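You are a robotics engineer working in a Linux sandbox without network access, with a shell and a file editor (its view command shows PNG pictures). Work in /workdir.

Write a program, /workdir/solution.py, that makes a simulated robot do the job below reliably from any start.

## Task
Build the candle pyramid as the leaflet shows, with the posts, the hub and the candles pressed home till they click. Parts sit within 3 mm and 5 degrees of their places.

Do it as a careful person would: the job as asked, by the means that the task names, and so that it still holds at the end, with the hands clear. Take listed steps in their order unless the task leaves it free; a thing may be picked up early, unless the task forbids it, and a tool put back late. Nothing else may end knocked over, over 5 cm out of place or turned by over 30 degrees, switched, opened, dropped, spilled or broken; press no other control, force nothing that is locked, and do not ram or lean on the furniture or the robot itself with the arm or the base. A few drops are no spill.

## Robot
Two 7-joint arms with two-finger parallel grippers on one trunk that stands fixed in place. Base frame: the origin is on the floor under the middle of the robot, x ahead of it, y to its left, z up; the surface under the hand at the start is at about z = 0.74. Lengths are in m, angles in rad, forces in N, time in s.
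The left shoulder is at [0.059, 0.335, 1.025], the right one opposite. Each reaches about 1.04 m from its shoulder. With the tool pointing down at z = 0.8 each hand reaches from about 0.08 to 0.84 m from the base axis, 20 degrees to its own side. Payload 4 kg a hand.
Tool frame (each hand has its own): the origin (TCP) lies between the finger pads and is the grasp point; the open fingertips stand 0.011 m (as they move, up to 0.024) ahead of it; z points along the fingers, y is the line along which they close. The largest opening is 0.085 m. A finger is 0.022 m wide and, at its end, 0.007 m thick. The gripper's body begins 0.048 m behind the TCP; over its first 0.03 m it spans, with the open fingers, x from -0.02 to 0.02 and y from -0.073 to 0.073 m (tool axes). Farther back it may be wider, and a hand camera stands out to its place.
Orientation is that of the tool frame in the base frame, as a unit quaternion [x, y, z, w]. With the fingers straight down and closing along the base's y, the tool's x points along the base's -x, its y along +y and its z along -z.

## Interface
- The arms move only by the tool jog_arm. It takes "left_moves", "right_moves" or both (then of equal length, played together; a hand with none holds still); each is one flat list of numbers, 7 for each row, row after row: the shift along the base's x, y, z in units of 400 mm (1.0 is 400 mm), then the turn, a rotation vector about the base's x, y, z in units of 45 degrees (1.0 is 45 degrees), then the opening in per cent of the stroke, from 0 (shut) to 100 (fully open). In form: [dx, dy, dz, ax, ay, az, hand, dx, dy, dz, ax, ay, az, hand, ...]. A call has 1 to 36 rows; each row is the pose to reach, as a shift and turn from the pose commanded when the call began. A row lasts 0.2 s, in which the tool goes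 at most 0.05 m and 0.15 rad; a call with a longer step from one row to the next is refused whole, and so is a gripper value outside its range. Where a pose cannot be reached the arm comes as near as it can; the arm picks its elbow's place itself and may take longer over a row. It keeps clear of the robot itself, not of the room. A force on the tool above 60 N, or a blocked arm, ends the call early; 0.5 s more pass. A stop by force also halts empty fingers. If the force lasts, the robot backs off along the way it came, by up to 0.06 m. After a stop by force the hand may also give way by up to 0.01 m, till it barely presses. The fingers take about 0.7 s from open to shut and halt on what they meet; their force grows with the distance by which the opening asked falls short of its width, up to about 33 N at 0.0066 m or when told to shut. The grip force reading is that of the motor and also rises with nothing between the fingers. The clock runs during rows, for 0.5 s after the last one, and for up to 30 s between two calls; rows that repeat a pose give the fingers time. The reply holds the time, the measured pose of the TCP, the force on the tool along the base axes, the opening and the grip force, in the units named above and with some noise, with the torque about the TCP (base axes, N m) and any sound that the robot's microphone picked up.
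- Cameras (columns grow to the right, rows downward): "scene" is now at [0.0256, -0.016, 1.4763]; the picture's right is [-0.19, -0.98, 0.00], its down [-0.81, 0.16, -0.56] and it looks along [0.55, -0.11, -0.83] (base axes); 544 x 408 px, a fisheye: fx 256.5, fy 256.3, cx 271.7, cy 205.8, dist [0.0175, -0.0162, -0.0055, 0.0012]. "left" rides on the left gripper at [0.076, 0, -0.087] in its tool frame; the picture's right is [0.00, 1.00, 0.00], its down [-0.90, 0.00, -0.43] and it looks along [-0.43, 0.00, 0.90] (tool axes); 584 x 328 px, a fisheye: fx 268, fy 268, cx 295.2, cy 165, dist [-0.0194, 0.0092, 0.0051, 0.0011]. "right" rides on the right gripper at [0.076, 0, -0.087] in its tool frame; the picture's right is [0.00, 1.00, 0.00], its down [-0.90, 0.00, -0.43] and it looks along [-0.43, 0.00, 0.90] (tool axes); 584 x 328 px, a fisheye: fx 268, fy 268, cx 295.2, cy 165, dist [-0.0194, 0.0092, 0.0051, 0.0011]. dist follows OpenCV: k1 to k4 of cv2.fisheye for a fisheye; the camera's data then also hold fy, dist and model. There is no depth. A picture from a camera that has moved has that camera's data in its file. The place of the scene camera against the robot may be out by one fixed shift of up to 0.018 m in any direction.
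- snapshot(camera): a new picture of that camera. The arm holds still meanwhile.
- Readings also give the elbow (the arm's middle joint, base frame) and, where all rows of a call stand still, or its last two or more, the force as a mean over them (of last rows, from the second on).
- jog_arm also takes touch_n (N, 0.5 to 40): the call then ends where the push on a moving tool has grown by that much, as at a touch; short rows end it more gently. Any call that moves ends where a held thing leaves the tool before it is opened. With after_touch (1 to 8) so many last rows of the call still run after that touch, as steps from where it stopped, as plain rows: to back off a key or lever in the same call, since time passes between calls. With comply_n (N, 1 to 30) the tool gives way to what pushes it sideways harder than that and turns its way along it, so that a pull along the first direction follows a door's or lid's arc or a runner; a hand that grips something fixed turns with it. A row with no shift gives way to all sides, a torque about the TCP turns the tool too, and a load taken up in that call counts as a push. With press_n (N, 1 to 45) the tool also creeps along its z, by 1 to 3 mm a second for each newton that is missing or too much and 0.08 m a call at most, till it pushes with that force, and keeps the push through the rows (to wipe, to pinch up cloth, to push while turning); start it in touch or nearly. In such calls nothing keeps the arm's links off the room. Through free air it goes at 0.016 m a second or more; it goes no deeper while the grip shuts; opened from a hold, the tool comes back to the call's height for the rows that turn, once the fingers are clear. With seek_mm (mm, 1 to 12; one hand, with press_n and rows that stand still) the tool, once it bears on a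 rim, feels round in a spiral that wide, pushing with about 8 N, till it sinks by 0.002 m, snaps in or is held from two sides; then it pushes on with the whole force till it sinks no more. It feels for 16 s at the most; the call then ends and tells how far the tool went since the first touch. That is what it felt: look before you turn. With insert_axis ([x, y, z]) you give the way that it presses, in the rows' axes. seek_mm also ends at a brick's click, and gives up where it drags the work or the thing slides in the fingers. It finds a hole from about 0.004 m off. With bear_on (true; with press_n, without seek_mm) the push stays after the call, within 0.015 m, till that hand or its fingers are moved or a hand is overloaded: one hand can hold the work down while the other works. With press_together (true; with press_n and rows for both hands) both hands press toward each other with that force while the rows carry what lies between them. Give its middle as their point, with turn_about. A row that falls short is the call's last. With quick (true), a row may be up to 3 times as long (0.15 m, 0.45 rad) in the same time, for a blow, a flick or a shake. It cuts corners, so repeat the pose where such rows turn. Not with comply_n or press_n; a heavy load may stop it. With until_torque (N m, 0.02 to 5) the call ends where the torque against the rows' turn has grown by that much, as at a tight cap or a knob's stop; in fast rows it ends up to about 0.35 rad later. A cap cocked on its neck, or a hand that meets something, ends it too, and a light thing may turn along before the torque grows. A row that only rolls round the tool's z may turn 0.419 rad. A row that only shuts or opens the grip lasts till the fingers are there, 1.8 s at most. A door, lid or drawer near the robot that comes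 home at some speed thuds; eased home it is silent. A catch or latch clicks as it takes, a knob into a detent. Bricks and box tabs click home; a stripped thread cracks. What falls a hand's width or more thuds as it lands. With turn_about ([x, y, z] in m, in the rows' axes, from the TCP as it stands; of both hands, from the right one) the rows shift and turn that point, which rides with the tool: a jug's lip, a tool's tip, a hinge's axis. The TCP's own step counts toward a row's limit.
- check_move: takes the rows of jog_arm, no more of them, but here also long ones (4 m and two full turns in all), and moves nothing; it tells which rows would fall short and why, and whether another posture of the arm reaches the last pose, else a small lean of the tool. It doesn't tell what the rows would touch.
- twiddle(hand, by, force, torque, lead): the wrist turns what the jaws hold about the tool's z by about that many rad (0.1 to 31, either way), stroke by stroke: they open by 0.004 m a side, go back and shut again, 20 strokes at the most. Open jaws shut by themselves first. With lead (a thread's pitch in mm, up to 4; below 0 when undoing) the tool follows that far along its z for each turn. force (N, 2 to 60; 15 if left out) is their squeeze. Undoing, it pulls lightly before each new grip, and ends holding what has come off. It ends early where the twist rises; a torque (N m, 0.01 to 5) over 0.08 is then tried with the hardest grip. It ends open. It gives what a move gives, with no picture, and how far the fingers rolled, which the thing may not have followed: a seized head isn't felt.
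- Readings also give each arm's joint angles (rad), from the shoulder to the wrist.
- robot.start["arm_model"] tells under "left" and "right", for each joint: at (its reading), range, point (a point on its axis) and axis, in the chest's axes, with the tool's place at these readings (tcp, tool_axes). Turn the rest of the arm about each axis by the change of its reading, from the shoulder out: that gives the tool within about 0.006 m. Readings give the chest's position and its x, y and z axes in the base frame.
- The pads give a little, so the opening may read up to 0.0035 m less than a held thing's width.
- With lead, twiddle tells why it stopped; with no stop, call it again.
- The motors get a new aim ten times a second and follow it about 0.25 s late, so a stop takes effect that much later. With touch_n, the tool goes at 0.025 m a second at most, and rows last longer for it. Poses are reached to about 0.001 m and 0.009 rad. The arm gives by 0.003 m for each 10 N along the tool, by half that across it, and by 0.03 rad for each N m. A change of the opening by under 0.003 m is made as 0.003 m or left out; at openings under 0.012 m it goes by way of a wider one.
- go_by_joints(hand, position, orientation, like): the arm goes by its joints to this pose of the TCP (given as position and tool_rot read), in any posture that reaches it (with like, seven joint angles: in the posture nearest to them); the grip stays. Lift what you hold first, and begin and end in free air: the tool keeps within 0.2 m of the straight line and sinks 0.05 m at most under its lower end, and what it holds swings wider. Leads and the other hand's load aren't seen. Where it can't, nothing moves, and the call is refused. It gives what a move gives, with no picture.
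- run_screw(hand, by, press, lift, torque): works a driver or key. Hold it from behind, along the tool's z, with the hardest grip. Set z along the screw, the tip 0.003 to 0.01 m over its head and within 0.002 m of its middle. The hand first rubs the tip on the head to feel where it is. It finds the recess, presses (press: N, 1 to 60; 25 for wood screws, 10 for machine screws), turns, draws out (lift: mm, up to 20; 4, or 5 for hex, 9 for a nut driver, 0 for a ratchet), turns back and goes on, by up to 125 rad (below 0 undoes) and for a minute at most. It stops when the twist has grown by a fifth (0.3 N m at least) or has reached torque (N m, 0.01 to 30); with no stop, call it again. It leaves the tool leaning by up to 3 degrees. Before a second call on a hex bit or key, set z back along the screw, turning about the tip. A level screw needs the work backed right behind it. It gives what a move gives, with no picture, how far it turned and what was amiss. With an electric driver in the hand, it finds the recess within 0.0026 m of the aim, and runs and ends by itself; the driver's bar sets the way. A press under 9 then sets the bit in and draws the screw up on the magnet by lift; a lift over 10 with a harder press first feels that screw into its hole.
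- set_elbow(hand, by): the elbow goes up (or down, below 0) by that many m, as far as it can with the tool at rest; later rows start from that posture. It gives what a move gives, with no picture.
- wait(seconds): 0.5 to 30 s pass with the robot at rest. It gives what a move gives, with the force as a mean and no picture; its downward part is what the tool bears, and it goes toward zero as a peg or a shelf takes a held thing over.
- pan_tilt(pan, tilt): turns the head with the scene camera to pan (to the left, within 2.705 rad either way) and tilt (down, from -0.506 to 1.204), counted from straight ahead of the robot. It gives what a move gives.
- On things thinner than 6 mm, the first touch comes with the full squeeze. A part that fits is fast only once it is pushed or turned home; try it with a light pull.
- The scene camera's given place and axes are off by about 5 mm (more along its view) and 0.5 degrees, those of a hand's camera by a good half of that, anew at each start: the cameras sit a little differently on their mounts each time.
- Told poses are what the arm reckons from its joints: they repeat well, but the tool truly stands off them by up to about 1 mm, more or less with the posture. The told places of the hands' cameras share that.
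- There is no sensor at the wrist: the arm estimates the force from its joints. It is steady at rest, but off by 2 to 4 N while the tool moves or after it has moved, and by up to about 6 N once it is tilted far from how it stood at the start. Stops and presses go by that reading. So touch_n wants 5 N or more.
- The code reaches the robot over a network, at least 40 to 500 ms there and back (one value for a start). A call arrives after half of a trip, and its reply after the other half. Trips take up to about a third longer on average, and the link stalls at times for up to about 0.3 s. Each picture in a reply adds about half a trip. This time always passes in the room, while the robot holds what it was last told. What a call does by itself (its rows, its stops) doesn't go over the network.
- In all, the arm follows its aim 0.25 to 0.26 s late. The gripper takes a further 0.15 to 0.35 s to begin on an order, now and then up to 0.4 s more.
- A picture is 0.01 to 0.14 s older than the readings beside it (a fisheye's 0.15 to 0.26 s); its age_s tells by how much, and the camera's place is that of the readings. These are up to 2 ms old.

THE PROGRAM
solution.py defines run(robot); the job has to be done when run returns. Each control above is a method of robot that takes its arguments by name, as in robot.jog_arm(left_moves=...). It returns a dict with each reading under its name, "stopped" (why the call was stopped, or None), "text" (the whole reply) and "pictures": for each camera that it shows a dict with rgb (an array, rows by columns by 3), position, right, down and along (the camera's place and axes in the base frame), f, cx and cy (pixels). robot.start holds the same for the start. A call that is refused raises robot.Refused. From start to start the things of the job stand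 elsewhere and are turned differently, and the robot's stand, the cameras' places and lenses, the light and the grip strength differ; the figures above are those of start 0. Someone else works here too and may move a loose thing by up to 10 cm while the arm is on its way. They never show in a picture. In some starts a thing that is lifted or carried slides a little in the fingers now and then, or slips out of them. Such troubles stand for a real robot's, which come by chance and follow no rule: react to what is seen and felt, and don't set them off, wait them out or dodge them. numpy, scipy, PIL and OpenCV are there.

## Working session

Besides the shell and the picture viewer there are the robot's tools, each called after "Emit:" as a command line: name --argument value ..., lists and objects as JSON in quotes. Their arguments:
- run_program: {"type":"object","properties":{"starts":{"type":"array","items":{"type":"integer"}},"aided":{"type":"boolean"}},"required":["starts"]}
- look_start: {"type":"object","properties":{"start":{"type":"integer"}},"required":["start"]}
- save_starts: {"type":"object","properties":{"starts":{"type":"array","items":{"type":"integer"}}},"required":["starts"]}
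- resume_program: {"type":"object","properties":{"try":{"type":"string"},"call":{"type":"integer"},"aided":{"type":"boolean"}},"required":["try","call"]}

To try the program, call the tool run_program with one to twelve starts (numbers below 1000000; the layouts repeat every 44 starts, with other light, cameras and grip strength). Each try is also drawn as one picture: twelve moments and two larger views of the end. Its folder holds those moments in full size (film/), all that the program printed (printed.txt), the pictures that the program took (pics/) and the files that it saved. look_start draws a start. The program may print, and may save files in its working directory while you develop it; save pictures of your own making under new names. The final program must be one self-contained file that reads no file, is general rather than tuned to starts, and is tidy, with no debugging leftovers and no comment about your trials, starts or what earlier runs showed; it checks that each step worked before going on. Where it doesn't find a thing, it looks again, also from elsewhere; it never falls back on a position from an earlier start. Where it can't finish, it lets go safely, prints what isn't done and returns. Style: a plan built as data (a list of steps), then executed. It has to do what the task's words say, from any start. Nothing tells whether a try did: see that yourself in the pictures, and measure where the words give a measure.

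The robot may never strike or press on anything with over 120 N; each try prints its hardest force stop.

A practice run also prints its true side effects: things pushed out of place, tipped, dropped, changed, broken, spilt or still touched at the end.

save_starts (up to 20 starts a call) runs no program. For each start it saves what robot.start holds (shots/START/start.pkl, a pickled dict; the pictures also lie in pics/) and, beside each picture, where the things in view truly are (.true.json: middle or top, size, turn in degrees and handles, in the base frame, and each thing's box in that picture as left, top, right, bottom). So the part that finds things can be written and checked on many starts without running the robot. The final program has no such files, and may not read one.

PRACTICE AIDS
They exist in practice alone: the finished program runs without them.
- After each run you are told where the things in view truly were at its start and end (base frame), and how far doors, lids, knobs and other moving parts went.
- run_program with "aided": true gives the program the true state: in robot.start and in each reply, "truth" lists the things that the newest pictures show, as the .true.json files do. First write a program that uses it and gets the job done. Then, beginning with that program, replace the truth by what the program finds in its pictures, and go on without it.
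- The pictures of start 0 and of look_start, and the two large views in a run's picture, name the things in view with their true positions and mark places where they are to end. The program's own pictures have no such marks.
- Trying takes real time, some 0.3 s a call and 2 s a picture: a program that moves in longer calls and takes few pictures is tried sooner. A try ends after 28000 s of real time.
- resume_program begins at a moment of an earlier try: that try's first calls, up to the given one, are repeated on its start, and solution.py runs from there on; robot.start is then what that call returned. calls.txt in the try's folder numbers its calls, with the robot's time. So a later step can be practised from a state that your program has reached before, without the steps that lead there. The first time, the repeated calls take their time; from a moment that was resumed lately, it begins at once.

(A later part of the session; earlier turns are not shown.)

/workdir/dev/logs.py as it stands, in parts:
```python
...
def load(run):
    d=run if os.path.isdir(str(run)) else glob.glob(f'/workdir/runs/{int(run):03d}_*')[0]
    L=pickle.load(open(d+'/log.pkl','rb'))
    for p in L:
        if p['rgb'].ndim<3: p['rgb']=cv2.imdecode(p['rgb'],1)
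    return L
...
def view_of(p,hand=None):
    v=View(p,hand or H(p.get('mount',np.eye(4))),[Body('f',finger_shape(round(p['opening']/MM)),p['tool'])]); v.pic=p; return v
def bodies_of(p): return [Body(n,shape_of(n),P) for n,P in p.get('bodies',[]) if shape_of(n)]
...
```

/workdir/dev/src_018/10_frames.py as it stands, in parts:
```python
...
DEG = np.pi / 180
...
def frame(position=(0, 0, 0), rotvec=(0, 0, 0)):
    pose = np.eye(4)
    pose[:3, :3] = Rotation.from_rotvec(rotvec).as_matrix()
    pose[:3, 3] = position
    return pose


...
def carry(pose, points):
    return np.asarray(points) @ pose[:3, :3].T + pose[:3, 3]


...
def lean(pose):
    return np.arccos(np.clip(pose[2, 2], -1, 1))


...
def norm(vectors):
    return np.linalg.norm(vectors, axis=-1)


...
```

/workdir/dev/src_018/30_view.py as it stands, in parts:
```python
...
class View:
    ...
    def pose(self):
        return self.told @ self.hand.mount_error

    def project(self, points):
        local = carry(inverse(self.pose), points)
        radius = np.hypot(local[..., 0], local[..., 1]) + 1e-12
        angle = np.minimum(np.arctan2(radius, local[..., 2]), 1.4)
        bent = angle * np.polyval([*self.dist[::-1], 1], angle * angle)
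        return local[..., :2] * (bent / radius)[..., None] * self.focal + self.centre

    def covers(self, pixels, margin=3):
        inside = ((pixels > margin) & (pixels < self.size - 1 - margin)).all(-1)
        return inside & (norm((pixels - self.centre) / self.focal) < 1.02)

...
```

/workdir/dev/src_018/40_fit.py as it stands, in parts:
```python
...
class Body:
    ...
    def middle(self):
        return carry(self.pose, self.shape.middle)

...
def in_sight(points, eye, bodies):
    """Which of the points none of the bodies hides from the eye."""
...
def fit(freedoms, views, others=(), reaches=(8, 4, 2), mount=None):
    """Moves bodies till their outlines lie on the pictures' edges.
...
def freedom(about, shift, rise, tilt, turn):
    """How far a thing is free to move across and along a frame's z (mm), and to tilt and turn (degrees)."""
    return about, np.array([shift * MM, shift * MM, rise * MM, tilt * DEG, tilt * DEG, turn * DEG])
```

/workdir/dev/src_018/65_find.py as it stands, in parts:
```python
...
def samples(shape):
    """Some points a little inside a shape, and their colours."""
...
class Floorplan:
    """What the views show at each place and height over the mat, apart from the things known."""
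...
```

```bash
cd /workdir/runs/019_start1; cat printed.txt | head; grep -E "DROPPED|GIVEN|PLAN|closed|TOUCH|TROUBLE|DOUBT|SECOND|UNSEATED|SITS|TURN|DETOUR|RIDERS|examine|locate|press |FINAL|left the tool" notes.txt | cut -c1-230
```

```text
[191|155|32] PLAN spindle 2.77 left [751.8 274.6 916. ][ 139.1   14.9 -179.4] [564.9  22.3 922.6][-125.1   15.  -179.8] 29.60
[215|179|39] examine spindle ('[ 1.   0.5 -0.8][ 0.3 -0.6 -1.3]', 0, 0.53, 0.3)
[244|204|43] examine spindle ('[ 0.7  0.2 -1. ][ 0.3 -0.5  0.5]', 0, 0.57, 0.33)
[330|272|47] locate leaflet 1 [(1.31, 0)]
[330|272|47] locate base 0 []
[330|273|48] locate long rack 1 [(1.25, 1)]
[330|274|49] locate rack 3 [(1.06, 0), (1.02, 0), (0.95, 1)]
[330|280|55] locate beam 1 [(1.48, 0)]
[330|283|58] locate hub 1 [(1.56, 0)]
[330|288|64] locate spindle 1 [(0.92, 0)]
[330|297|73] locate post 2 [(0.93, 0), (0.89, 0)]
[330|300|75] locate candle 4 [(1.55, 0), (1.49, 1), (1.34, 0), (1.29, 0)]
[330|303|79] locate snowman 1 [(0.95, 0)]
[330|306|82] locate tree 2 [(1.08, 0), (0.94, 0)]
[330|323|99] locate vane 6 [(1.67, 32), (1.64, 32), (1.55, 32), (1.48, 19), (1.38, 2), (1.3, 2)]
[330|324|99] PLAN spindle 2.58 left [749.9 273.4 915.4][139.   15.2 179.9] [564.9  22.3 922.6][-125.1   15.  -179.8] 29.60
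[394|369|107] examine spindle ('[ 0.7  0.8 -0.8][0.  0.2 2.8]', 0, 0.54, 0.29)
[428|396|111] examine spindle ('[ 0.5  0.7 -0.4][ 0.1  0.3 -0.1]', 0, 0.58, 0.33)
[514|465|115] locate leaflet 1 [(1.09, 1)]
[514|465|115] locate base 0 []
[514|466|116] locate long rack 1 [(1.27, 1)]
[514|468|118] locate rack 3 [(1.08, 1), (1.07, 0), (0.74, 1)]
[514|474|124] locate beam 1 [(1.53, 0)]
[514|477|126] locate hub 1 [(1.49, 0)]
[514|482|131] locate spindle 1 [(0.91, 0)]
[514|491|141] locate post 2 [(1.04, 0), (0.95, 0)]
[514|494|143] locate candle 4 [(1.54, 1), (1.51, 0), (1.42, 0), (1.36, 1)]
[514|497|147] locate snowman 1 [(1.01, 0)]
[514|501|150] locate tree 2 [(0.98, 0), (0.92, 0)]
[514|519|168] locate vane 6 [(1.69, 31), (1.68, 31), (1.57, 32), (1.39, 164), (1.39, 1), (1.27, 1)]
[514|520|168] PLAN spindle 2.85 left [751.4 274.  914.4][ 127.4   29.8 -179.8] [564.3  21.5 922.2][-125.    30.  -179.7] 29.60
[574|564|175] examine spindle ('[ 0.4  0.2 -0.1][-0.3 -0.4  3.4]', 0, 0.53, 0.3)
[603|588|180] examine spindle ('[0.3 0.4 0.4][ 0.  -0.3  5.8]', 0, 0.55, 0.33)
[689|658|183] locate leaflet 1 [(1.25, 1)]
[689|658|183] locate base 0 []
[689|659|184] locate long rack 1 [(1.31, 1)]
[689|661|187] locate rack 3 [(1.12, 0), (1.04, 1), (0.76, 1)]
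[689|667|192] locate beam 1 [(1.51, 0)]
[689|670|195] locate hub 1 [(1.5, 0)]
[689|675|200] locate spindle 1 [(0.94, 0)]
[689|695|219] locate post 2 [(0.93, 0), (0.82, 0)]
[689|697|222] locate candle 4 [(1.52, 1), (1.42, 0), (1.4, 1), (1.31, 1)]
[689|700|225] locate snowman 1 [(0.92, 0)]
[689|704|229] locate tree 2 [(0.96, 0), (0.93, 0)]
[689|722|247] locate vane 6 [(1.66, 31), (1.63, 31), (1.55, 32), (1.51, 18), (1.4, 1), (1.26, 1)]
[689|722|247] PLAN spindle 2.85 left [750.2 274.6 915.8][ 127.4   30.1 -179.9] [564.3  21.5 922.2][-125.    30.  -179.7] 29.60
[753|766|251] examine spindle ('[ 0.8  0.7 -1.7][ 0.2 -0.1  0.4]', 0, 0.59, 0.32)
[753|766|252] PLAN spindle 2.85 left [750.7 274.6 914.1][127.7  30.  179.9] [564.3  21.5 922.2][-125.    30.  -179.7] 29.60
[771|779|252] closed spindle 8.00 of 7.60
[779|787|252] DROPPED spindle [781.  249.  794.3][-35.3 -14.8  24.7]
[784|793|252] TROUBLE dropped
[833|857|257] examine spindle ('[-27.3 -13.3  -4.6][-4.  44.8 20.7]', 24, 0.52, 0.28)
[856|890|264] examine spindle ('[-26.4 -13.8  -3.9][-4.3 45.2 19.3]', 24, 0.53, 0.27)
[941|995|268] locate leaflet 1 [(1.24, 1)]
[941|995|268] locate base 0 []
[941|996|269] locate long rack 1 [(1.25, 2)]
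[941|997|270] locate rack 3 [(1.07, 0), (1.04, 0), (0.89, 1)]
[941|1003|276] locate beam 1 [(1.46, 0)]
[941|1006|278] locate hub 1 [(1.52, 0)]
[941|1011|284] locate spindle 1 [(0.99, 25)]
[941|1021|293] locate post 2 [(1.05, 0), (0.99, 0)]
[941|1024|296] locate candle 4 [(1.49, 1), (1.39, 1), (1.36, 0), (1.23, 1)]
[941|1027|299] locate snowman 1 [(0.94, 0)]
[941|1030|302] locate tree 2 [(1.02, 0), (1.01, 0)]
[941|1048|320] locate vane 6 [(1.69, 32), (1.67, 32), (1.56, 32), (1.44, 18), (1.4, 1), (1.28, 2)]
[941|1049|321] PLAN spindle 7.29 left [819.1 209.3 899. ][-178.5   22.4  167.3] [563.1  21.1 921.6][-124.9   45.  -179.7] 29.60
[1002|1119|326] examine spindle ('[1.2 0.4 0.6][-24.2   8.7 -56.9]', 24, 0.7, 0.35)
[1002|1119|326] PLAN spindle 7.80 left [790.1 219.8 846.6][ -11.8  -21.  -174.6] [558.3  17.9 860.2][ 40.1 -45.  179.7] 35.00
[1024|1143|326] closed spindle 12.80 of 13.00
[1032|1153|327] DOUBT spindle [-0.  -0.   0.1][-0.  -0.   0.1] sup 0.73 0.50 141
[1046|1169|328] SECOND spindle [ 0.1  0.  -0.5][-0.  -0.  -0.1] sup 0.73 0.50 141
[1067|1190|328] TOUCH spindle (0, 0) [-0.4  0.3  1.5][ 0.4  0.3 -0. ]
[1090|1209|330] PLAN tree 3.19 left [425.6 166.4 775.6][ -74.7   29.9 -179.9] [549.3 -12.9 808.8][-125.3   29.9  179.7] 42.80
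[1107|1223|332] examine tree ('[-0.1  0.4 -0.5][-0.1 -0.1  0.1]', 0, 0.59, 0.41)
[1107|1223|333] PLAN tree 3.19 left [425.5 166.9 775.1][ -74.6   29.8 -179.9] [549.3 -12.9 808.8][-125.3   29.9  179.7] 42.80
[1125|1235|333] closed tree 20.10 of 20.80
[1132|1241|333] DROPPED tree [442.8 104.3 809.6][  1.3  -5.1 -19.5]
[1138|1244|333] TROUBLE dropped
[1189|1285|338] examine tree ('[-5.4 25.7  8.6][-72.3  80.4  52.7]', 98, 0.62, 0.41)
[1189|1288|340] PLAN tree 3.47 left [648.1 500.1 774.8][105.6  29.9 179.9] [549.3 -12.8 808.7][-125.    29.9  179.9] 42.80
[1215|1308|342] examine tree ('[-0.4  0.5 -0.5][ 0.1 -0.2 -0.5]', 0, 0.65, 0.48)
[1215|1310|345] PLAN tree 3.46 left [647.7 500.5 774.3][105.   29.8 179.7] [549.3 -12.8 808.7][-125.    29.9  179.9] 42.80
[1230|1320|345] closed tree 20.40 of 20.80
[1258|1357|348] TOUCH tree (0, 0) [-0.4 -0.9 -1.9][-0.1 -0.2 -0.1]
[1269|1367|349] PLAN tree 14.43 left [431.7 162.9 766.9][ -81.   -30.  -179.2] [540.7  64.5 805.8][ 97.7  65.7 177.2] 42.80
[1287|1380|351] closed tree 20.70 of 20.80
[1299|1396|351] DOUBT tree [ 0.   0.1 -0.1][-0.3 -0.  -0. ] sup 0.75 0.07 99
[1314|1415|352] SECOND tree [-0.1  0.8 -0. ][0.8 0.3 0. ] sup 0.76 0.08 98
[1333|1435|352] TOUCH tree (0, 0) [-1.2  0.7 -1.9][ 0.4 -0.1  0.1]
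[1357|1454|354] PLAN snowman 3.92 left [404.5 344.3 789.4][ -74.    30.3 -179.8] [597.7  34.1 825.5][ 42.   27.7 178.6] 40.00
[1374|1468|355] examine snowman ('[ 0.2 -0.1 -0.3][-0.2 -0.  -0.9]', 0, 0.76, 0.49)
[1374|1468|356] PLAN snowman 3.92 left [402.6 344.1 789.1][ -89.9   30.1 -179.9] [597.7  34.1 825.5][ 42.   27.7 178.6] 40.00
[1392|1480|356] closed snowman 17.70 of 18.00
[1399|1486|356] DROPPED snowman [435.5 300.6 808.8][18.6 -4.9 -7.5]
[1405|1490|356] TROUBLE dropped
[1439|1516|358] RIDERS spindle 2 [(1, 0), (2, -3)]
[1457|1531|360] examine snowman ('[39.1 36.3 10.1][-16.7  98.1 -13.1]', 94, 0.7, 0.47)
[1457|1531|360] PLAN snowman
[1457|1532|361] TROUBLE no hand gets at the snowman
[1491|1556|363] RIDERS spindle 2 [(1, -1), (2, -3)]
[1519|1578|365] examine snowman ('[ 0.  -0.1  0.4][-0.   0.2  0.5]', 95, 0.67, 0.44)
[1519|1578|365] PLAN snowman
[1519|1579|366] TROUBLE no hand gets at the snowman
[1580|1624|370] examine snowman ('[ 0.  -0.  -0.2][ 0.1 -0.3 -0. ]', 94, 0.69, 0.44)
[1580|1624|370] PLAN snowman
[1580|1625|371] TROUBLE no hand gets at the snowman
[1641|1670|375] examine snowman ('[-0.  -0.2 -0.1][ 0.  -0.2  0.1]', 94, 0.69, 0.44)
[1641|1670|375] PLAN snowman
[1641|1671|376] TROUBLE no hand gets at the snowman
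[1702|1718|380] examine snowman ('[0.1 0.1 0.4][-0.1  0.6  0.1]', 95, 0.72, 0.45)
[1702|1718|380] PLAN snowman
[1702|1719|381] TROUBLE no hand gets at the snowman
[1763|1765|385] examine snowman ('[ 0.2  0.  -0.2][ 0.  -0.1 -0.1]', 94, 0.69, 0.46)
[1763|1765|385] PLAN snowman
[1763|1766|386] TROUBLE no hand gets at the snowman
[1796|1792|389] RIDERS spindle 2 [(1, 0), (1, -2), (1, 2), (1, -117), (1, -119), (1, -122)]
[1826|1816|392] examine snowman ('[-0.3 -0.  -0.1][ 0.7  0.1 -0.4]', 94, 0.71, 0.45)
[1826|1816|392] PLAN snowman
[1826|1817|393] TROUBLE no hand gets at the snowman
[1826|1817|393] GIVEN UP snowman no hand gets at the snowman
[1826|1817|393] PLAN post 1.29 left [584.5 322.9 893.8][-75.1  -0.  180. ] [570.8  90.8 899.6][ -65.2   -0.2 -179.9] 42.00
[1846|1835|397] examine post ('[-0.3  0.3 -0.1][-0.1  0.2 -0.1]', 0, 0.73, 0.32)
[1846|1835|397] PLAN post 1.30 left [584.6 323.5 893.6][-75.2  -0.1 179.8] [570.8  90.8 899.6][ -65.2   -0.2 -179.9] 42.00
[1861|1845|397] closed post 19.60 of 20.00
[1868|1850|397] DROPPED post [557.4 227.8 798.9][ 4.8 -0.2 -0.4]
[1873|1854|397] TROUBLE dropped
[1905|1879|400] RIDERS spindle 2 [(1, 0), (1, -3), (1, 2), (1, -118), (1, -120), (1, -122)]
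[1926|1897|403] examine post ('[ -8.3 159.1   5. ][ 61.1  75.8 -69.1]', 89, 0.76, 0.2)
[1926|1897|404] PLAN post 1.17 left [578.3 378.  893. ][ -0.2   0.5 179.8] [570.8  90.7 899.7][ -65.3   -0.2 -179.9] 42.00
[1947|1915|407] examine post ('[0.9 0.7 0.9][ 0.3 -0.3 -0.3]', 0, 0.74, 0.4)
[1947|1915|407] PLAN post 1.17 left [578.3 378.  893.9][  -0.5    0.1 -179.9] [570.8  90.7 899.7][ -65.3   -0.2 -179.9] 42.00
[1964|1927|407] closed post 19.60 of 20.00
[1981|1945|408] TOUCH post (0, 0) [-0.2 -0.8  2.6][-0.1  0.1 -0.1]
[1983|1948|408] press 12 2.45 0
[1984|1951|408] press 17 2.26 0
[1986|1953|408] press 22 0.67 1
[2007|1971|408] PLAN post
[2007|1972|409] TROUBLE no hand gets at the post
[2055|2013|415] examine post ('[  3.5 -24.1   3. ][ 1.5 -0.4 -1.6]', 91, 0.65, 0.25)
[2055|2013|415] PLAN post
[2055|2014|416] TROUBLE no hand gets at the post
[2108|2058|422] examine post ('[ 0.7 -3.7 -0.6][-0.1  0.  -0.1]', 91, 0.68, 0.22)
[2108|2058|422] PLAN post
[2108|2059|423] TROUBLE no hand gets at the post
[2161|2103|429] examine post ('[  74.8 -122.3   -1.5][  -2.3    4.  -153.9]', 87, 0.58, 0.3)
[2161|2103|429] PLAN post
[2161|2104|430] TROUBLE no hand gets at the post
[2215|2148|435] examine post ('[-50.9 -82.6   4.5][ -2.3  -1.1 -22.7]', 90, 0.65, 0.37)
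[2215|2148|436] PLAN post
[2215|2149|436] TROUBLE no hand gets at the post
[2269|2191|441] examine post ('[-1.2  2.  -2.7][-0.1 -0.2 -0. ]', 90, 0.72, 0.26)
[2269|2191|442] PLAN post
[2269|2192|442] TROUBLE no hand gets at the post
[2325|2235|448] examine post ('[-0.2  0.3 -0.1][ 0.1 -0.  -0. ]', 90, 0.73, 0.27)
[2325|2235|448] PLAN post
[2325|2236|449] TROUBLE no hand gets at the post
[2380|2280|456] examine post ('[ 1.4  2.5 -3.9][-0.3  0.6 -1.9]', 90, 0.78, 0.12)
[2380|2280|456] PLAN post
[2380|2281|457] TROUBLE no hand gets at the post
[2380|2281|457] GIVEN UP post no hand gets at the post
[2380|2282|458] PLAN candle 1.33 left [492.3 413.3 811.4][ 90.6  -0.7 179.5] [497.9 -16.6 832.2][-14.   -0.1 179.9] 35.80
[2402|2298|459] examine candle ('[-0.8 -0.1 -1. ][-0.8  0.6 -0. ]', 0, 0.79, 0.61)
[2402|2299|460] PLAN candle 1.33 left [492.2 414.2 810.5][  90.6    0.  -179.9] [497.9 -16.6 832.2][-14.   -0.1 179.9] 35.80
[2414|2307|460] closed candle 13.90 of 13.80
[2420|2313|461] DROPPED candle [423.  400.6 814.7][ 0.8  0.3 -0.2]
[2426|2317|461] TROUBLE dropped
[2473|2353|464] examine candle ('[-1.1 -0.6 -1.2][-0.3  0.3  0.1]', 1, 0.79, 0.7)
[2473|2353|464] PLAN candle 1.06 left [491.9 369.6 807.2][  -2.3    0.2 -179.3] [498.1 -16.9 832.2][-14.1  -0.1 179.9] 35.80
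[2489|2366|466] examine candle ('[-0.2 -0.1  2.6][-0.6  0.2  0.7]', 0, 0.82, 0.73)
[2489|2367|467] PLAN candle 1.06 left [492.  370.2 809.8][  -1.6    0.4 -179.9] [498.1 -16.9 832.2][-14.1  -0.1 179.9] 35.80
[2504|2377|467] closed candle 13.90 of 13.80
[2522|2397|467] TOUCH candle (0, 0) [-0.2  0.3  1.1][0.3 0.3 0.2]
[2523|2400|467] press 12 0.68 0
[2525|2403|467] press 17 -0.22 1
[2573|2441|470] FINAL base:759/0 beam:746/0 candle:781/0 hub:758/0 post:750/90 post:834/0 snowman:750/95 spindle:849/3 tree:803/3 tree:803/3 vane:747/32 vane:747/32 vane:747/32 vane:760/18 vane:764/2 vane:764/2
```

```bash
cd /workdir/dev; cat logs.py; cat det.py; python3 - <<'EOF'
import pickle
V=pickle.load(open('../runs/019_start1/log.pkl','rb'))
for i,v in enumerate(V):
    if 'examine' in v['tag']: print(i,v['tag'],v['hand'],[ (t['name'],t['centre'],t['yaw'],t['tilt']) for t in v['truth'] if ('post' in t['name'] and t['tilt']>40 and 'post' in v['tag']) or ('snow' in t['name'] and 'snow' in v['tag'])])
EOF
```

```text
from lib import *
import glob
def shape_of(name,cache={}):
    if name not in cache:
        f=globals().get(name.replace(' ','_')+'_shape'); cache[name]=(KINDS[name].shape if 'KINDS' in globals() and name in KINDS else f() if f and name!='rack' else None)
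    return cache[name]
def load(run):
    d=run if os.path.isdir(str(run)) else glob.glob(f'/workdir/runs/{int(run):03d}_*')[0]
    L=pickle.load(open(d+'/log.pkl','rb'))
    for p in L:
        if p['rgb'].ndim<3: p['rgb']=cv2.imdecode(p['rgb'],1)
    return L
class H:
    def __init__(s,m): s.mount_error=m
def view_of(p,hand=None):
    v=View(p,hand or H(p.get('mount',np.eye(4))),[Body('f',finger_shape(round(p['opening']/MM)),p['tool'])]); v.pic=p; return v
def bodies_of(p): return [Body(n,shape_of(n),P) for n,P in p.get('bodies',[]) if shape_of(n)]
if __name__=='__main__':
    # logs.py run scale idx[:name|:full] ...
    L=load(sys.argv[1]); ims=[]
    if len(sys.argv)==2: print([(i,p['hand'][0],p['tag']) for i,p in enumerate(L)]); sys.exit()
    for a in sys.argv[3:]:
        i,*n=a.split(':'); p=L[int(i)]; v=view_of(p); B=bodies_of(p); sc=float(sys.argv[2])
        if n and n[0]=='raw': box=[int(x) for x in n[1].split(',')] if len(n)>1 else (0,0,584,328); im=cv2.resize(p['rgb'][box[1]:box[3],box[0]:box[2],::-1],None,fx=sc,fy=sc,interpolation=cv2.INTER_CUBIC)
        else: im=draw(v,[b for b in B if not n or n[0]=='all' or b.name in n[0].split(',')],B,scale=sc,box=[int(x) for x in n[1].split(',')] if len(n)>1 else None if n else (0,0,584,328))
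        cv2.putText(im,f"{i} {p['tag']}",(3,12),0,0.45,(0,255,255),1); ims.append(im)
    sheet(ims,'/workdir/v/a.png',1760)
from lib import *
import lib, sim
def load(f):
    B,tb=pickle.load(open(f,'rb')); M=sim.Mock(); sim.M=M; DEV['out']=open('/tmp/x.txt','w'); s=Scene(M); M.scene=s
    for h in s.hands: h.straighten(); h.pose=h.home
    s.bodies=[Body(a,KINDS[a].shape,b) for a,b,c in B]; s.table=tb; s.floor=TABLE_Z
    for b,(a,_,c) in zip(s.bodies,B):
        if c: b.ride_on(s.named(c)[0])
    return s
def plot(s,extra=(),S=900):
    im=np.full((int(.9*S),int(1.4*S),3),255,np.uint8); P=lambda p:np.c_[(0.7-p[:,1])*S,(1.1-p[:,0])*S].astype(np.int32)
    cv2.polylines(im,[P(s.table)],True,(0,160,0))
    pts=np.vstack([b.points() for b in s.bodies]); pts=pts[np.argsort(pts[:,2])]
    col=cv2.applyColorMap(np.clip((pts[:,2]-.74)/.25*255,0,255).astype(np.uint8)[:,None],cv2.COLORMAP_JET)[:,0]
    for p,c in zip(P(pts),col): cv2.circle(im,tuple(map(int,p)),1,tuple(map(int,c)),-1)
    for e in extra:
        for p in P(e): cv2.circle(im,tuple(map(int,p)),2,(0,0,0),-1)
    return im
if __name__=='__main__':
    ims=[]
    for f in sys.argv[1:]:
        s=load(f); ims.append(plot(s,S=600))
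        for v in s.named('vane'):
            if not v.carrier: print(f,show(v.pose))
    sheet(ims,'/workdir/v/a.png')
29 examine spindle left []
51 examine spindle left []
73 examine spindle left []
92 examine spindle left []
122 examine spindle left []
132 examine tree left []
140 examine tree left []
143 examine tree left []
158 examine snowman left [('snowman', [0.403, 0.352, 0.771], -52.0, 0)]
166 examine snowman left [('snowman', [0.506, 0.342, 0.75], -82.0, 95)]
173 examine snowman left [('snowman', [0.506, 0.342, 0.75], -82.0, 95)]
180 examine snowman left [('snowman', [0.506, 0.342, 0.75], -82.0, 95)]
187 examine snowman left [('snowman', [0.506, 0.342, 0.75], -82.0, 95)]
194 examine snowman left [('snowman', [0.506, 0.342, 0.75], -82.0, 95)]
201 examine snowman left [('snowman', [0.506, 0.342, 0.75], -82.0, 95)]
208 examine snowman left [('snowman', [0.506, 0.342, 0.75], -82.0, 95)]
211 examine post left []
219 examine post left [('turned post', [0.468, 0.122, 0.75], -84.0, 90)]
222 examine post left [('turned post', [0.468, 0.122, 0.75], -84.0, 90)]
234 examine post left [('turned post', [0.468, 0.122, 0.75], -84.0, 90)]
241 examine post left [('turned post', [0.468, 0.122, 0.75], -84.0, 90)]
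248 examine post left [('turned post', [0.468, 0.122, 0.75], -84.0, 90)]
255 examine post left [('turned post', [0.468, 0.122, 0.75], -84.0, 90)]
262 examine post left [('turned post', [0.468, 0.122, 0.75], -84.0, 90)]
269 examine post left [('turned post', [0.468, 0.122, 0.75], -84.0, 90)]
276 examine post left [('turned post', [0.468, 0.122, 0.75], -84.0, 90)]
279 examine candle left []
287 examine candle left []
290 examine candle left []
```

```bash
cd /workdir/dev; python3 logs.py 19 1.0 166 165 219 218 248 276
```

```text
(no output)
```

View /workdir/v/a.png

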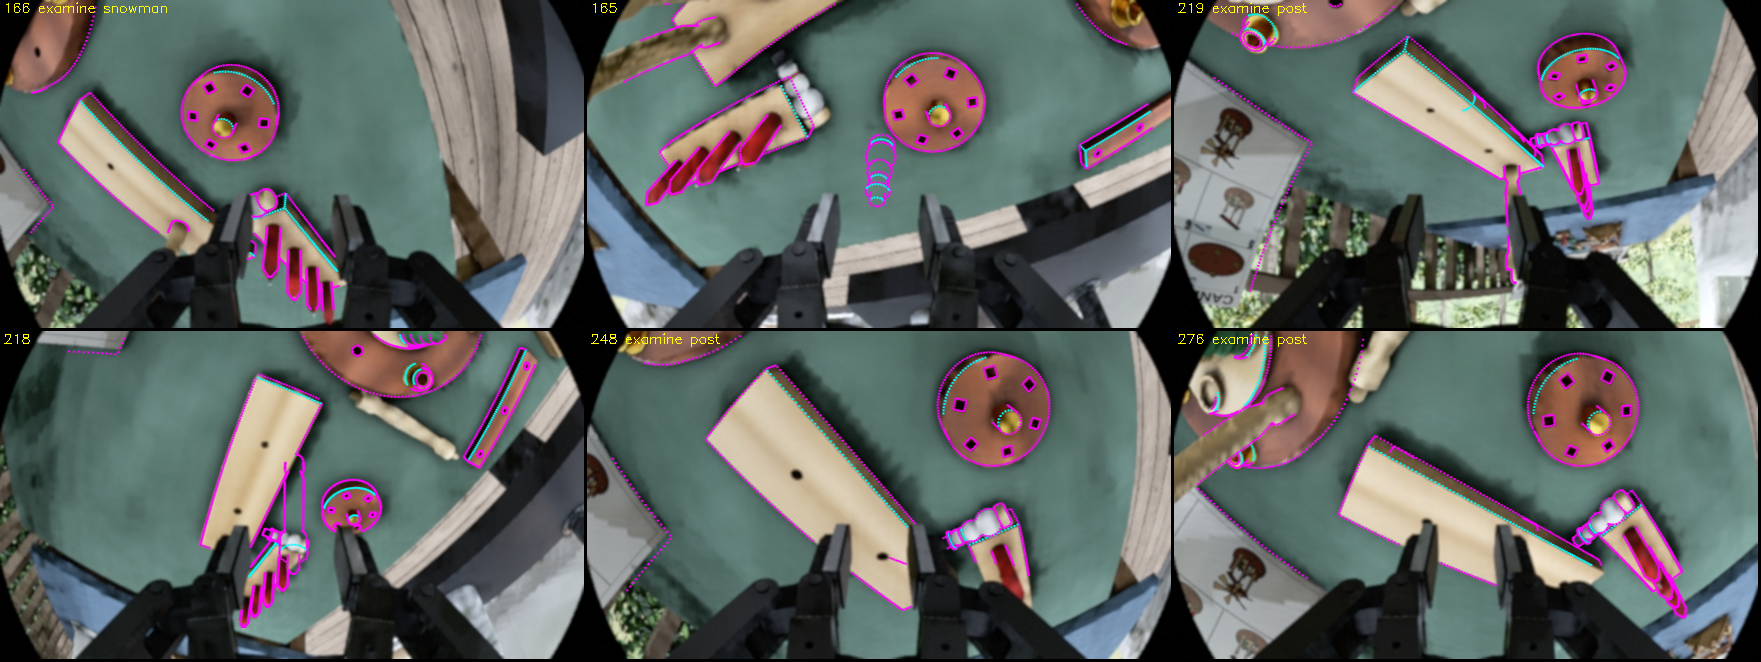

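```bash
cd /workdir/dev; cat src/20_shapes.py; cat lib.py | head -30; cat > t50.py <<'EOF'
from logs import *
def novelty(plan,body,views):
    shown=found=0
    pts,tones=samples(body.shape); pts=carry(body.pose,pts)
    for view,clear,taken in zip(plan.views,plan.clear,plan.taken):
        px=view.project(pts); ok=view.covers(px)&in_sight(pts,view.pose[:3,3],view.carried)
        x,y=np.rint(px[ok]).astype(int).T
        shown+=ok.sum(); found+=(view.colours[tones[ok],y,x]/255*~taken[tones[ok],y,x]).sum()
    return found/max(shown,1)
for run in sys.argv[1:]:
    L=load(run)
    for i,p in enumerate(L):
        if p['tag'].startswith('examine'):
            name=p['tag'][8:]; B=bodies_of(p); V=[view_of(q) for q in L[i-2:i+1]]
            aim=np.mean([carry(v.pose,(0,0,.2)) for v in V],0)
            b=min([b for b in B if b.name==name],key=lambda b:norm(b.middle-aim)); O=[o for o in B if o is not b]
            plan=Floorplan(V,O,b.middle[:2]+np.array([[-.1],[.1]]))
            fit({b:freedom(frame(b.middle),.3,.3,.3,.3)},V,O,(3,2))
            print(run,i,name,f'{lean(b.pose)/DEG:.0f} sup {b.support:.2f} con {b.contrast:.2f} nov {novelty(plan,b,V):.2f} seen {b.seen}')
EOF
OMP_NUM_THREADS=1 python3 t50.py 18 19
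```

```text
# ---------------------------------------------------------------- shapes

MAT, PALE, BROWN, BRASS, RED, GREEN, WHITE, BLACK, HOLE = range(9)


def circle(radius, at=(0, 0), step=2.0):
    count = int(np.clip(2 * np.pi * radius / step, 16, 160))
    return polar(radius, np.arange(count) * 2 * np.pi / count) + at


def rectangle(x0, x1, y0, y1):
    return np.array([(x0, y0), (x1, y0), (x1, y1), (x0, y1)], float)


def between(a, b, step):
    """Points spread evenly over a line, without its ends."""
    count = max(1, int(round(norm(b - a) / step)))
    return a + (b - a) * ((np.arange(count) + 0.5) / count)[:, None]


def level(points, z):
    return np.column_stack([points, np.broadcast_to(z, len(points))])


class Shape:
    """A rigid thing, drawn in millimetres from turned profiles and prisms."""

    def __init__(self, step=2.0):
        self.step = step
        self.edges = np.zeros((0, 17))   # point, tangent, two face normals, way out, colour, is a hole
        self.flanks = np.zeros((0, 7))   # axis x, y; radius, z; normal r, z; colour
        self.cones = np.zeros((0, 6))    # axis x, y; z0, z1; r0, r1
        self.blocks = []                 # planes of convex blocks
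        self.corners = np.zeros((0, 3))  # their corners
        self.skin = np.zeros((0, 3))     # points all over its surface
        self.tones = np.zeros(0, int)    # their colours
        self.middle, self.radius = np.zeros(3), 0.0

    def _edge(self, points, tangent, one, other, colour, out=None):
        way = unit(one + other) if out is None else out
        columns = (points * MM, tangent, one, other, way, [colour, out is not None])
        rows = np.hstack([np.broadcast_to(c, (len(points), np.shape(c)[-1])) for c in columns])
        self.edges = np.vstack([self.edges, rows])

    def _cover(self, points, colour):
        skin, tones = np.vstack([self.skin, points * MM]), np.append(self.tones, [colour] * len(points))
        keep = np.unique(np.rint(skin / (4 * MM)), axis=0, return_index=True)[1]
        self.skin, self.tones = skin[keep], tones[keep]
        self.middle, self.radius = (skin.min(0) + skin.max(0)) / 2, norm(np.ptp(skin, axis=0)) / 2

    def turned(self, profile, colour, at=(0, 0), under=True):
        """A solid of revolution; profile holds (radius, z) from the foot upward."""
        outline = np.array([(0, profile[0][1])] + list(profile) + [(0, profile[-1][1])], float)
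        ways = unit(np.diff(outline, axis=0))
        normals = ways[:, ::-1] * (1, -1)
        for i, (radius, z) in enumerate(outline[1:-1]):
            bend = ways[i, 0] * ways[i + 1, 1] - ways[i, 1] * ways[i + 1, 0]
            if bend > 0.05 and radius > 1 and (under or i):
                ring = circle(radius, step=self.step)
                out = level(unit(ring), 0)
                one, other = (out * n[0] + UP * n[1] for n in normals[i:i + 2])
                self._edge(level(ring + at, z), np.cross(UP, out), one, other, colour)
        for a, b, normal in zip(outline[:-1], outline[1:], normals):
            if b[1] > a[1]:
                self.cones = np.vstack([self.cones, np.array([*at, a[1], b[1], a[0], b[0]]) * MM])
                rows = [[*np.multiply([*at, *p], MM), *normal, colour] for p in between(a, b, self.step)]
                self.flanks = np.vstack([self.flanks, rows])
            for radius, z in np.vstack([a, between(a, b, 6)]):
                self._cover(level(circle(radius, at, 6), z), colour)
        return self

    def ball(self, radius, z, colour, span=70):
        angles = np.linspace(-span, span, 11) * DEG
        return self.turned(polar(radius, angles) + (0, z), colour)

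    def prism(self, outline, z0, z1, colour, pose=np.eye(4), foot=None):
        """A convex outline (anticlockwise) raised from z0 to z1; foot is another outline at z0."""
        low = carry(pose, level(outline if foot is None else foot, z0))
        high = carry(pose, level(outline, z1))
        axis = pose[:3, 2]
        sides = unit(np.cross(np.roll(low, -1, 0) - low, high - low))
        for i, side in enumerate(sides):
            j = (i + 1) % len(low)
            for a, b, other in ((low[i], low[j], -axis), (high[i], high[j], axis), (low[j], high[j], sides[j])):
                self._edge(between(a, b, self.step), unit(b - a), side, other, colour)
            spacing = 2.5 * self.step
            pairs = zip(between(low[i], low[j], spacing), between(high[i], high[j], spacing))
            self._cover(np.vstack([np.vstack([a, between(a, b, spacing), b, between(b, high.mean(0), spacing)])
                                   for a, b in pairs] + [low[i], high[i]]), colour)
        normals = np.vstack([sides, -axis, axis])
        through = np.vstack([low, low[0], high[0]]) * MM
        self.blocks.append(level(normals, (normals * through).sum(1)))
        self.corners = np.vstack([self.corners, low * MM, high * MM])
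        return self

    def hole(self, outline, z, colour=HOLE):
        """The mouth of a hole in a level face."""
        for a, b in zip(outline, np.roll(outline, -1, 0)):
            way = np.append(unit(b - a), 0)
            self._edge(level(between(a, b, 1.5), z), way, UP, UP, colour, np.cross(way, UP))
        return self

    def outline(self, eye):
        """The edges that face the eye: point, tangent, way out, colour, and whether it is a boundary."""
        e = self.edges
        sight = unit(eye - e[:, :3])
        one, other = (sight * e[:, 6:9]).sum(1), (sight * e[:, 9:12]).sum(1)
        front, back = np.maximum(one, other), np.minimum(one, other)
        is_hole = e[:, 16] > 0
        sharp = (e[:, 6:9] * e[:, 9:12]).sum(1) < 0.5
        keep = np.where(is_hole, front > 0.25, (front > 0) & ((back <= 0) | (sharp & (back > 0.2))))
        lift = np.where(is_hole[:, None], e[:, 6:9], e[:, 12:15])
        parts = [np.column_stack([e[:, :6], e[:, 12:16], is_hole | (back <= 0), lift])[keep]]
        f = self.flanks
        flat = eye[:2] - f[:, :2]
        cosine = (f[:, 2] - f[:, 5] / f[:, 4] * (eye[2] - f[:, 3])) / (norm(flat) + 1e-9)
        keep = np.abs(cosine) < 0.95
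        f, flat, cosine = f[keep], flat[keep], cosine[keep]
        for side in (1, -1):
            out = level(polar(1.0, np.arctan2(flat[:, 1], flat[:, 0]) + side * np.arccos(cosine)), 0)
            point = level(f[:, :2], f[:, 3]) + out * f[:, 2:3]
            normal = out * f[:, 4:5] + UP * f[:, 5:6]
            tangent = UP * f[:, 4:5] - out * f[:, 5:6]
            parts.append(np.column_stack([point, tangent, normal, f[:, 6], np.ones(len(f)), normal]))
        return np.vstack(parts)

    def may_hide(self, points, eye):
        """Which lines from the eye to the points come near this shape (both in its own frame)."""
        rays, middle = points - eye, self.middle - eye
        t = np.clip(rays @ middle / (rays * rays).sum(-1), 0, 1)
        return norm(rays * t[..., None] - middle) < self.radius + 2 * MM

    def hides(self, points, eye):
        """Which of the points this shape hides from the eye."""
        hidden = np.zeros(len(points), bool)
        ray = eye - points
        for planes in self.blocks:
            height = points @ planes[:, :3].T - planes[:, 3]
            rate = ray @ planes[:, :3].T
            t = -height / np.where(np.abs(rate) < 1e-9, 1e-9, rate)
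            enter = np.where(rate < 0, t, 0).max(1).clip(0)
            hidden |= enter < np.where(rate >= 0, t, 1).min(1).clip(None, 1)
        if len(self.cones):
            x, y, z0, z1, r0, r1 = self.cones.T
            rise = np.where(np.abs(ray[:, 2:]) < 1e-9, 1e-9, ray[:, 2:])
            ta, tb = (z0 - points[:, 2:]) / rise, (z1 - points[:, 2:]) / rise
            first, last = np.minimum(ta, tb).clip(0), np.maximum(ta, tb).clip(None, 1)
            slope = (r1 - r0) / (z1 - z0)
            px, py, pr = points[:, :1] - x, points[:, 1:2] - y, r0 + slope * (points[:, 2:] - z0)
            a = ray[:, :1] ** 2 + ray[:, 1:2] ** 2 - (slope * rise) ** 2
            b = px * ray[:, :1] + py * ray[:, 1:2] - pr * slope * rise
            c = px ** 2 + py ** 2 - pr ** 2
            nearest = np.clip(-b / np.maximum(a, 1e-12), first, last)
            inside = np.min([(a * t + 2 * b) * t + c for t in (first, last, nearest)], 0) < 0
            hidden |= (inside & (first < last)).any(1)
        return hidden


import glob,pickle,sys,time,json,os
_src=''.join(open(f).read() for f in sorted(glob.glob(os.path.dirname(os.path.abspath(__file__))+'/src/*.py')))
open('/tmp/_sol.py','w').write(_src)
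exec(compile(_src,'/tmp/_sol.py','exec'))
np.set_printoptions(suppress=True,linewidth=200,precision=2)
if 'colour_chances' not in globals():
    def colour_chances(rgb): return np.full((8,)+rgb.shape[:2],200,np.uint8)
class FakeHand:
    def __init__(s,e=np.zeros(6)): s.mount_error=frame(e[:3],e[3:])
def draw(view,bodies,others=(),scale=4,pad=14,box=None):
    out=[visible_outline(b,view,list(bodies)+list(others)) for b in bodies]
    px=np.vstack([o[1] for o in out]); bd=np.concatenate([o[4] for o in out])
    if box is None:
        if not len(px): return np.zeros((10,10,3),np.uint8)
        lo=np.maximum(px.min(0)-pad,0).astype(int); hi=np.minimum(px.max(0)+pad,view.size).astype(int)
    else: lo,hi=np.array(box[:2]),np.array(box[2:])
    im=cv2.resize((255*(view.rgb[lo[1]:hi[1],lo[0]:hi[0],::-1]/255)**0.8).astype(np.uint8),None,fx=scale,fy=scale,interpolation=cv2.INTER_CUBIC)
    for p,b in zip((px-lo+0.5)*scale-0.5,bd): cv2.circle(im,tuple((p*16).round().astype(int)),14 if scale>2 else 8,(255,0,255) if b else (255,255,0),-1,cv2.LINE_AA,4)
    return im
def sheet(ims,out,width=1700):
    rows=[[]]
    for a in ims:
        if sum(b.shape[1]+3 for b in rows[-1])+a.shape[1]>width and rows[-1]: rows.append([])
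        rows[-1].append(a)
    R=[]
    for r in rows:
        h=max(a.shape[0] for a in r); R.append(np.hstack([np.pad(a,((0,h-a.shape[0]+3),(0,3),(0,0))) for a in r]))
    w=max(a.shape[1] for a in R); cv2.imwrite(out,np.vstack([np.pad(a,((0,0),(0,w-a.shape[1]),(0,0))) for a in R]))
def shapefit(make,params,free,groups,rounds=5,reach=3):
    """groups: list of (body, views, freedom fn). Gauss-Newton on shape parameters and poses."""
18 26 vane 167 sup 0.83 con 0.61 nov 0.97 seen 646
18 31 vane 167 sup 0.77 con 0.59 nov 0.99 seen 664
18 34 spindle 0 sup 0.60 con 0.36 nov 0.85 seen 1469
18 48 tree 0 sup 0.70 con 0.46 nov 0.50 seen 330
18 56 tree 0 sup 0.69 con 0.43 nov 0.50 seen 328
18 64 snowman 0 sup 0.81 con 0.58 nov 0.55 seen 373
18 72 post 0 sup 0.76 con 0.41 nov 0.38 seen 492
18 82 post 0 sup 0.77 con 0.46 nov 0.46 seen 491
18 90 beam 0 sup 0.91 con 0.77 nov 0.92 seen 475
18 99 candle 0 sup 0.89 con 0.74 nov 0.85 seen 213
18 109 candle 1 sup 0.85 con 0.77 nov 0.92 seen 214
18 127 candle 0 sup 0.86 con 0.77 nov 0.86 seen 215
18 135 candle 0 sup 0.92 con 0.86 nov 0.86 seen 153
18 143 hub 0 sup 0.85 con 0.77 nov 0.92 seen 796
18 152 vane 1 sup 0.81 con 0.47 nov 0.66 seen 453
18 161 vane 32 sup 0.85 con 0.73 nov 0.99 seen 538
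18 170 vane 31 sup 0.83 con 0.69 nov 1.00 seen 542
18 179 vane 32 sup 0.79 con 0.61 nov 0.99 seen 526
18 188 vane 32 sup 0.81 con 0.62 nov 1.00 seen 552
18 193 vane 32 sup 0.83 con 0.68 nov 0.99 seen 563
18 196 vane 32 sup 0.84 con 0.65 nov 1.00 seen 552
18 204 vane 32 sup 0.82 con 0.61 nov 0.99 seen 507
18 213 vane 167 sup 0.82 con 0.63 nov 0.98 seen 628
18 218 vane 76 sup 0.82 con 0.65 nov 0.99 seen 535
18 223 vane 32 sup 0.83 con 0.67 nov 1.00 seen 522
19 29 spindle 0 sup 0.58 con 0.33 nov 0.66 seen 1305
19 51 spindle 0 sup 0.58 con 0.33 nov 0.65 seen 1305
19 73 spindle 0 sup 0.55 con 0.33 nov 0.65 seen 1304
19 92 spindle 0 sup 0.59 con 0.32 nov 0.71 seen 1398
19 122 spindle 24 sup 0.69 con 0.35 nov 0.66 seen 1369
19 132 tree 0 sup 0.59 con 0.41 nov 0.50 seen 331
19 140 tree 98 sup 0.61 con 0.39 nov 0.79 seen 338
19 143 tree 0 sup 0.65 con 0.49 nov 0.50 seen 344
19 158 snowman 0 sup 0.76 con 0.49 nov 0.58 seen 416
19 166 snowman 94 sup 0.70 con 0.46 nov 0.60 seen 278
19 173 snowman 95 sup 0.67 con 0.44 nov 0.56 seen 332
19 180 snowman 94 sup 0.68 con 0.43 nov 0.56 seen 333
19 187 snowman 94 sup 0.68 con 0.44 nov 0.53 seen 335
19 194 snowman 95 sup 0.72 con 0.45 nov 0.51 seen 333
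19 201 snowman 94 sup 0.69 con 0.46 nov 0.54 seen 333
19 208 snowman 94 sup 0.72 con 0.45 nov 0.57 seen 334
19 211 post 0 sup 0.73 con 0.32 nov 0.40 seen 548
19 219 post 89 sup 0.77 con 0.25 nov 0.00 seen 122
19 222 post 0 sup 0.74 con 0.40 nov 0.28 seen 571
19 234 post 91 sup 0.66 con 0.25 nov 0.00 seen 165
19 241 post 91 sup 0.67 con 0.24 nov 0.00 seen 154
19 248 post 87 sup 0.57 con 0.24 nov 0.00 seen 57
19 255 post 90 sup 0.65 con 0.37 nov 0.00 seen 224
19 262 post 90 sup 0.71 con 0.26 nov 0.00 seen 211
19 269 post 90 sup 0.73 con 0.27 nov 0.00 seen 204
19 276 post 90 sup 0.78 con 0.27 nov 0.00 seen 63
19 279 candle 0 sup 0.79 con 0.61 nov 0.73 seen 220
19 287 candle 1 sup 0.79 con 0.70 nov 0.99 seen 280
19 290 candle 0 sup 0.82 con 0.73 nov 0.87 seen 215
```

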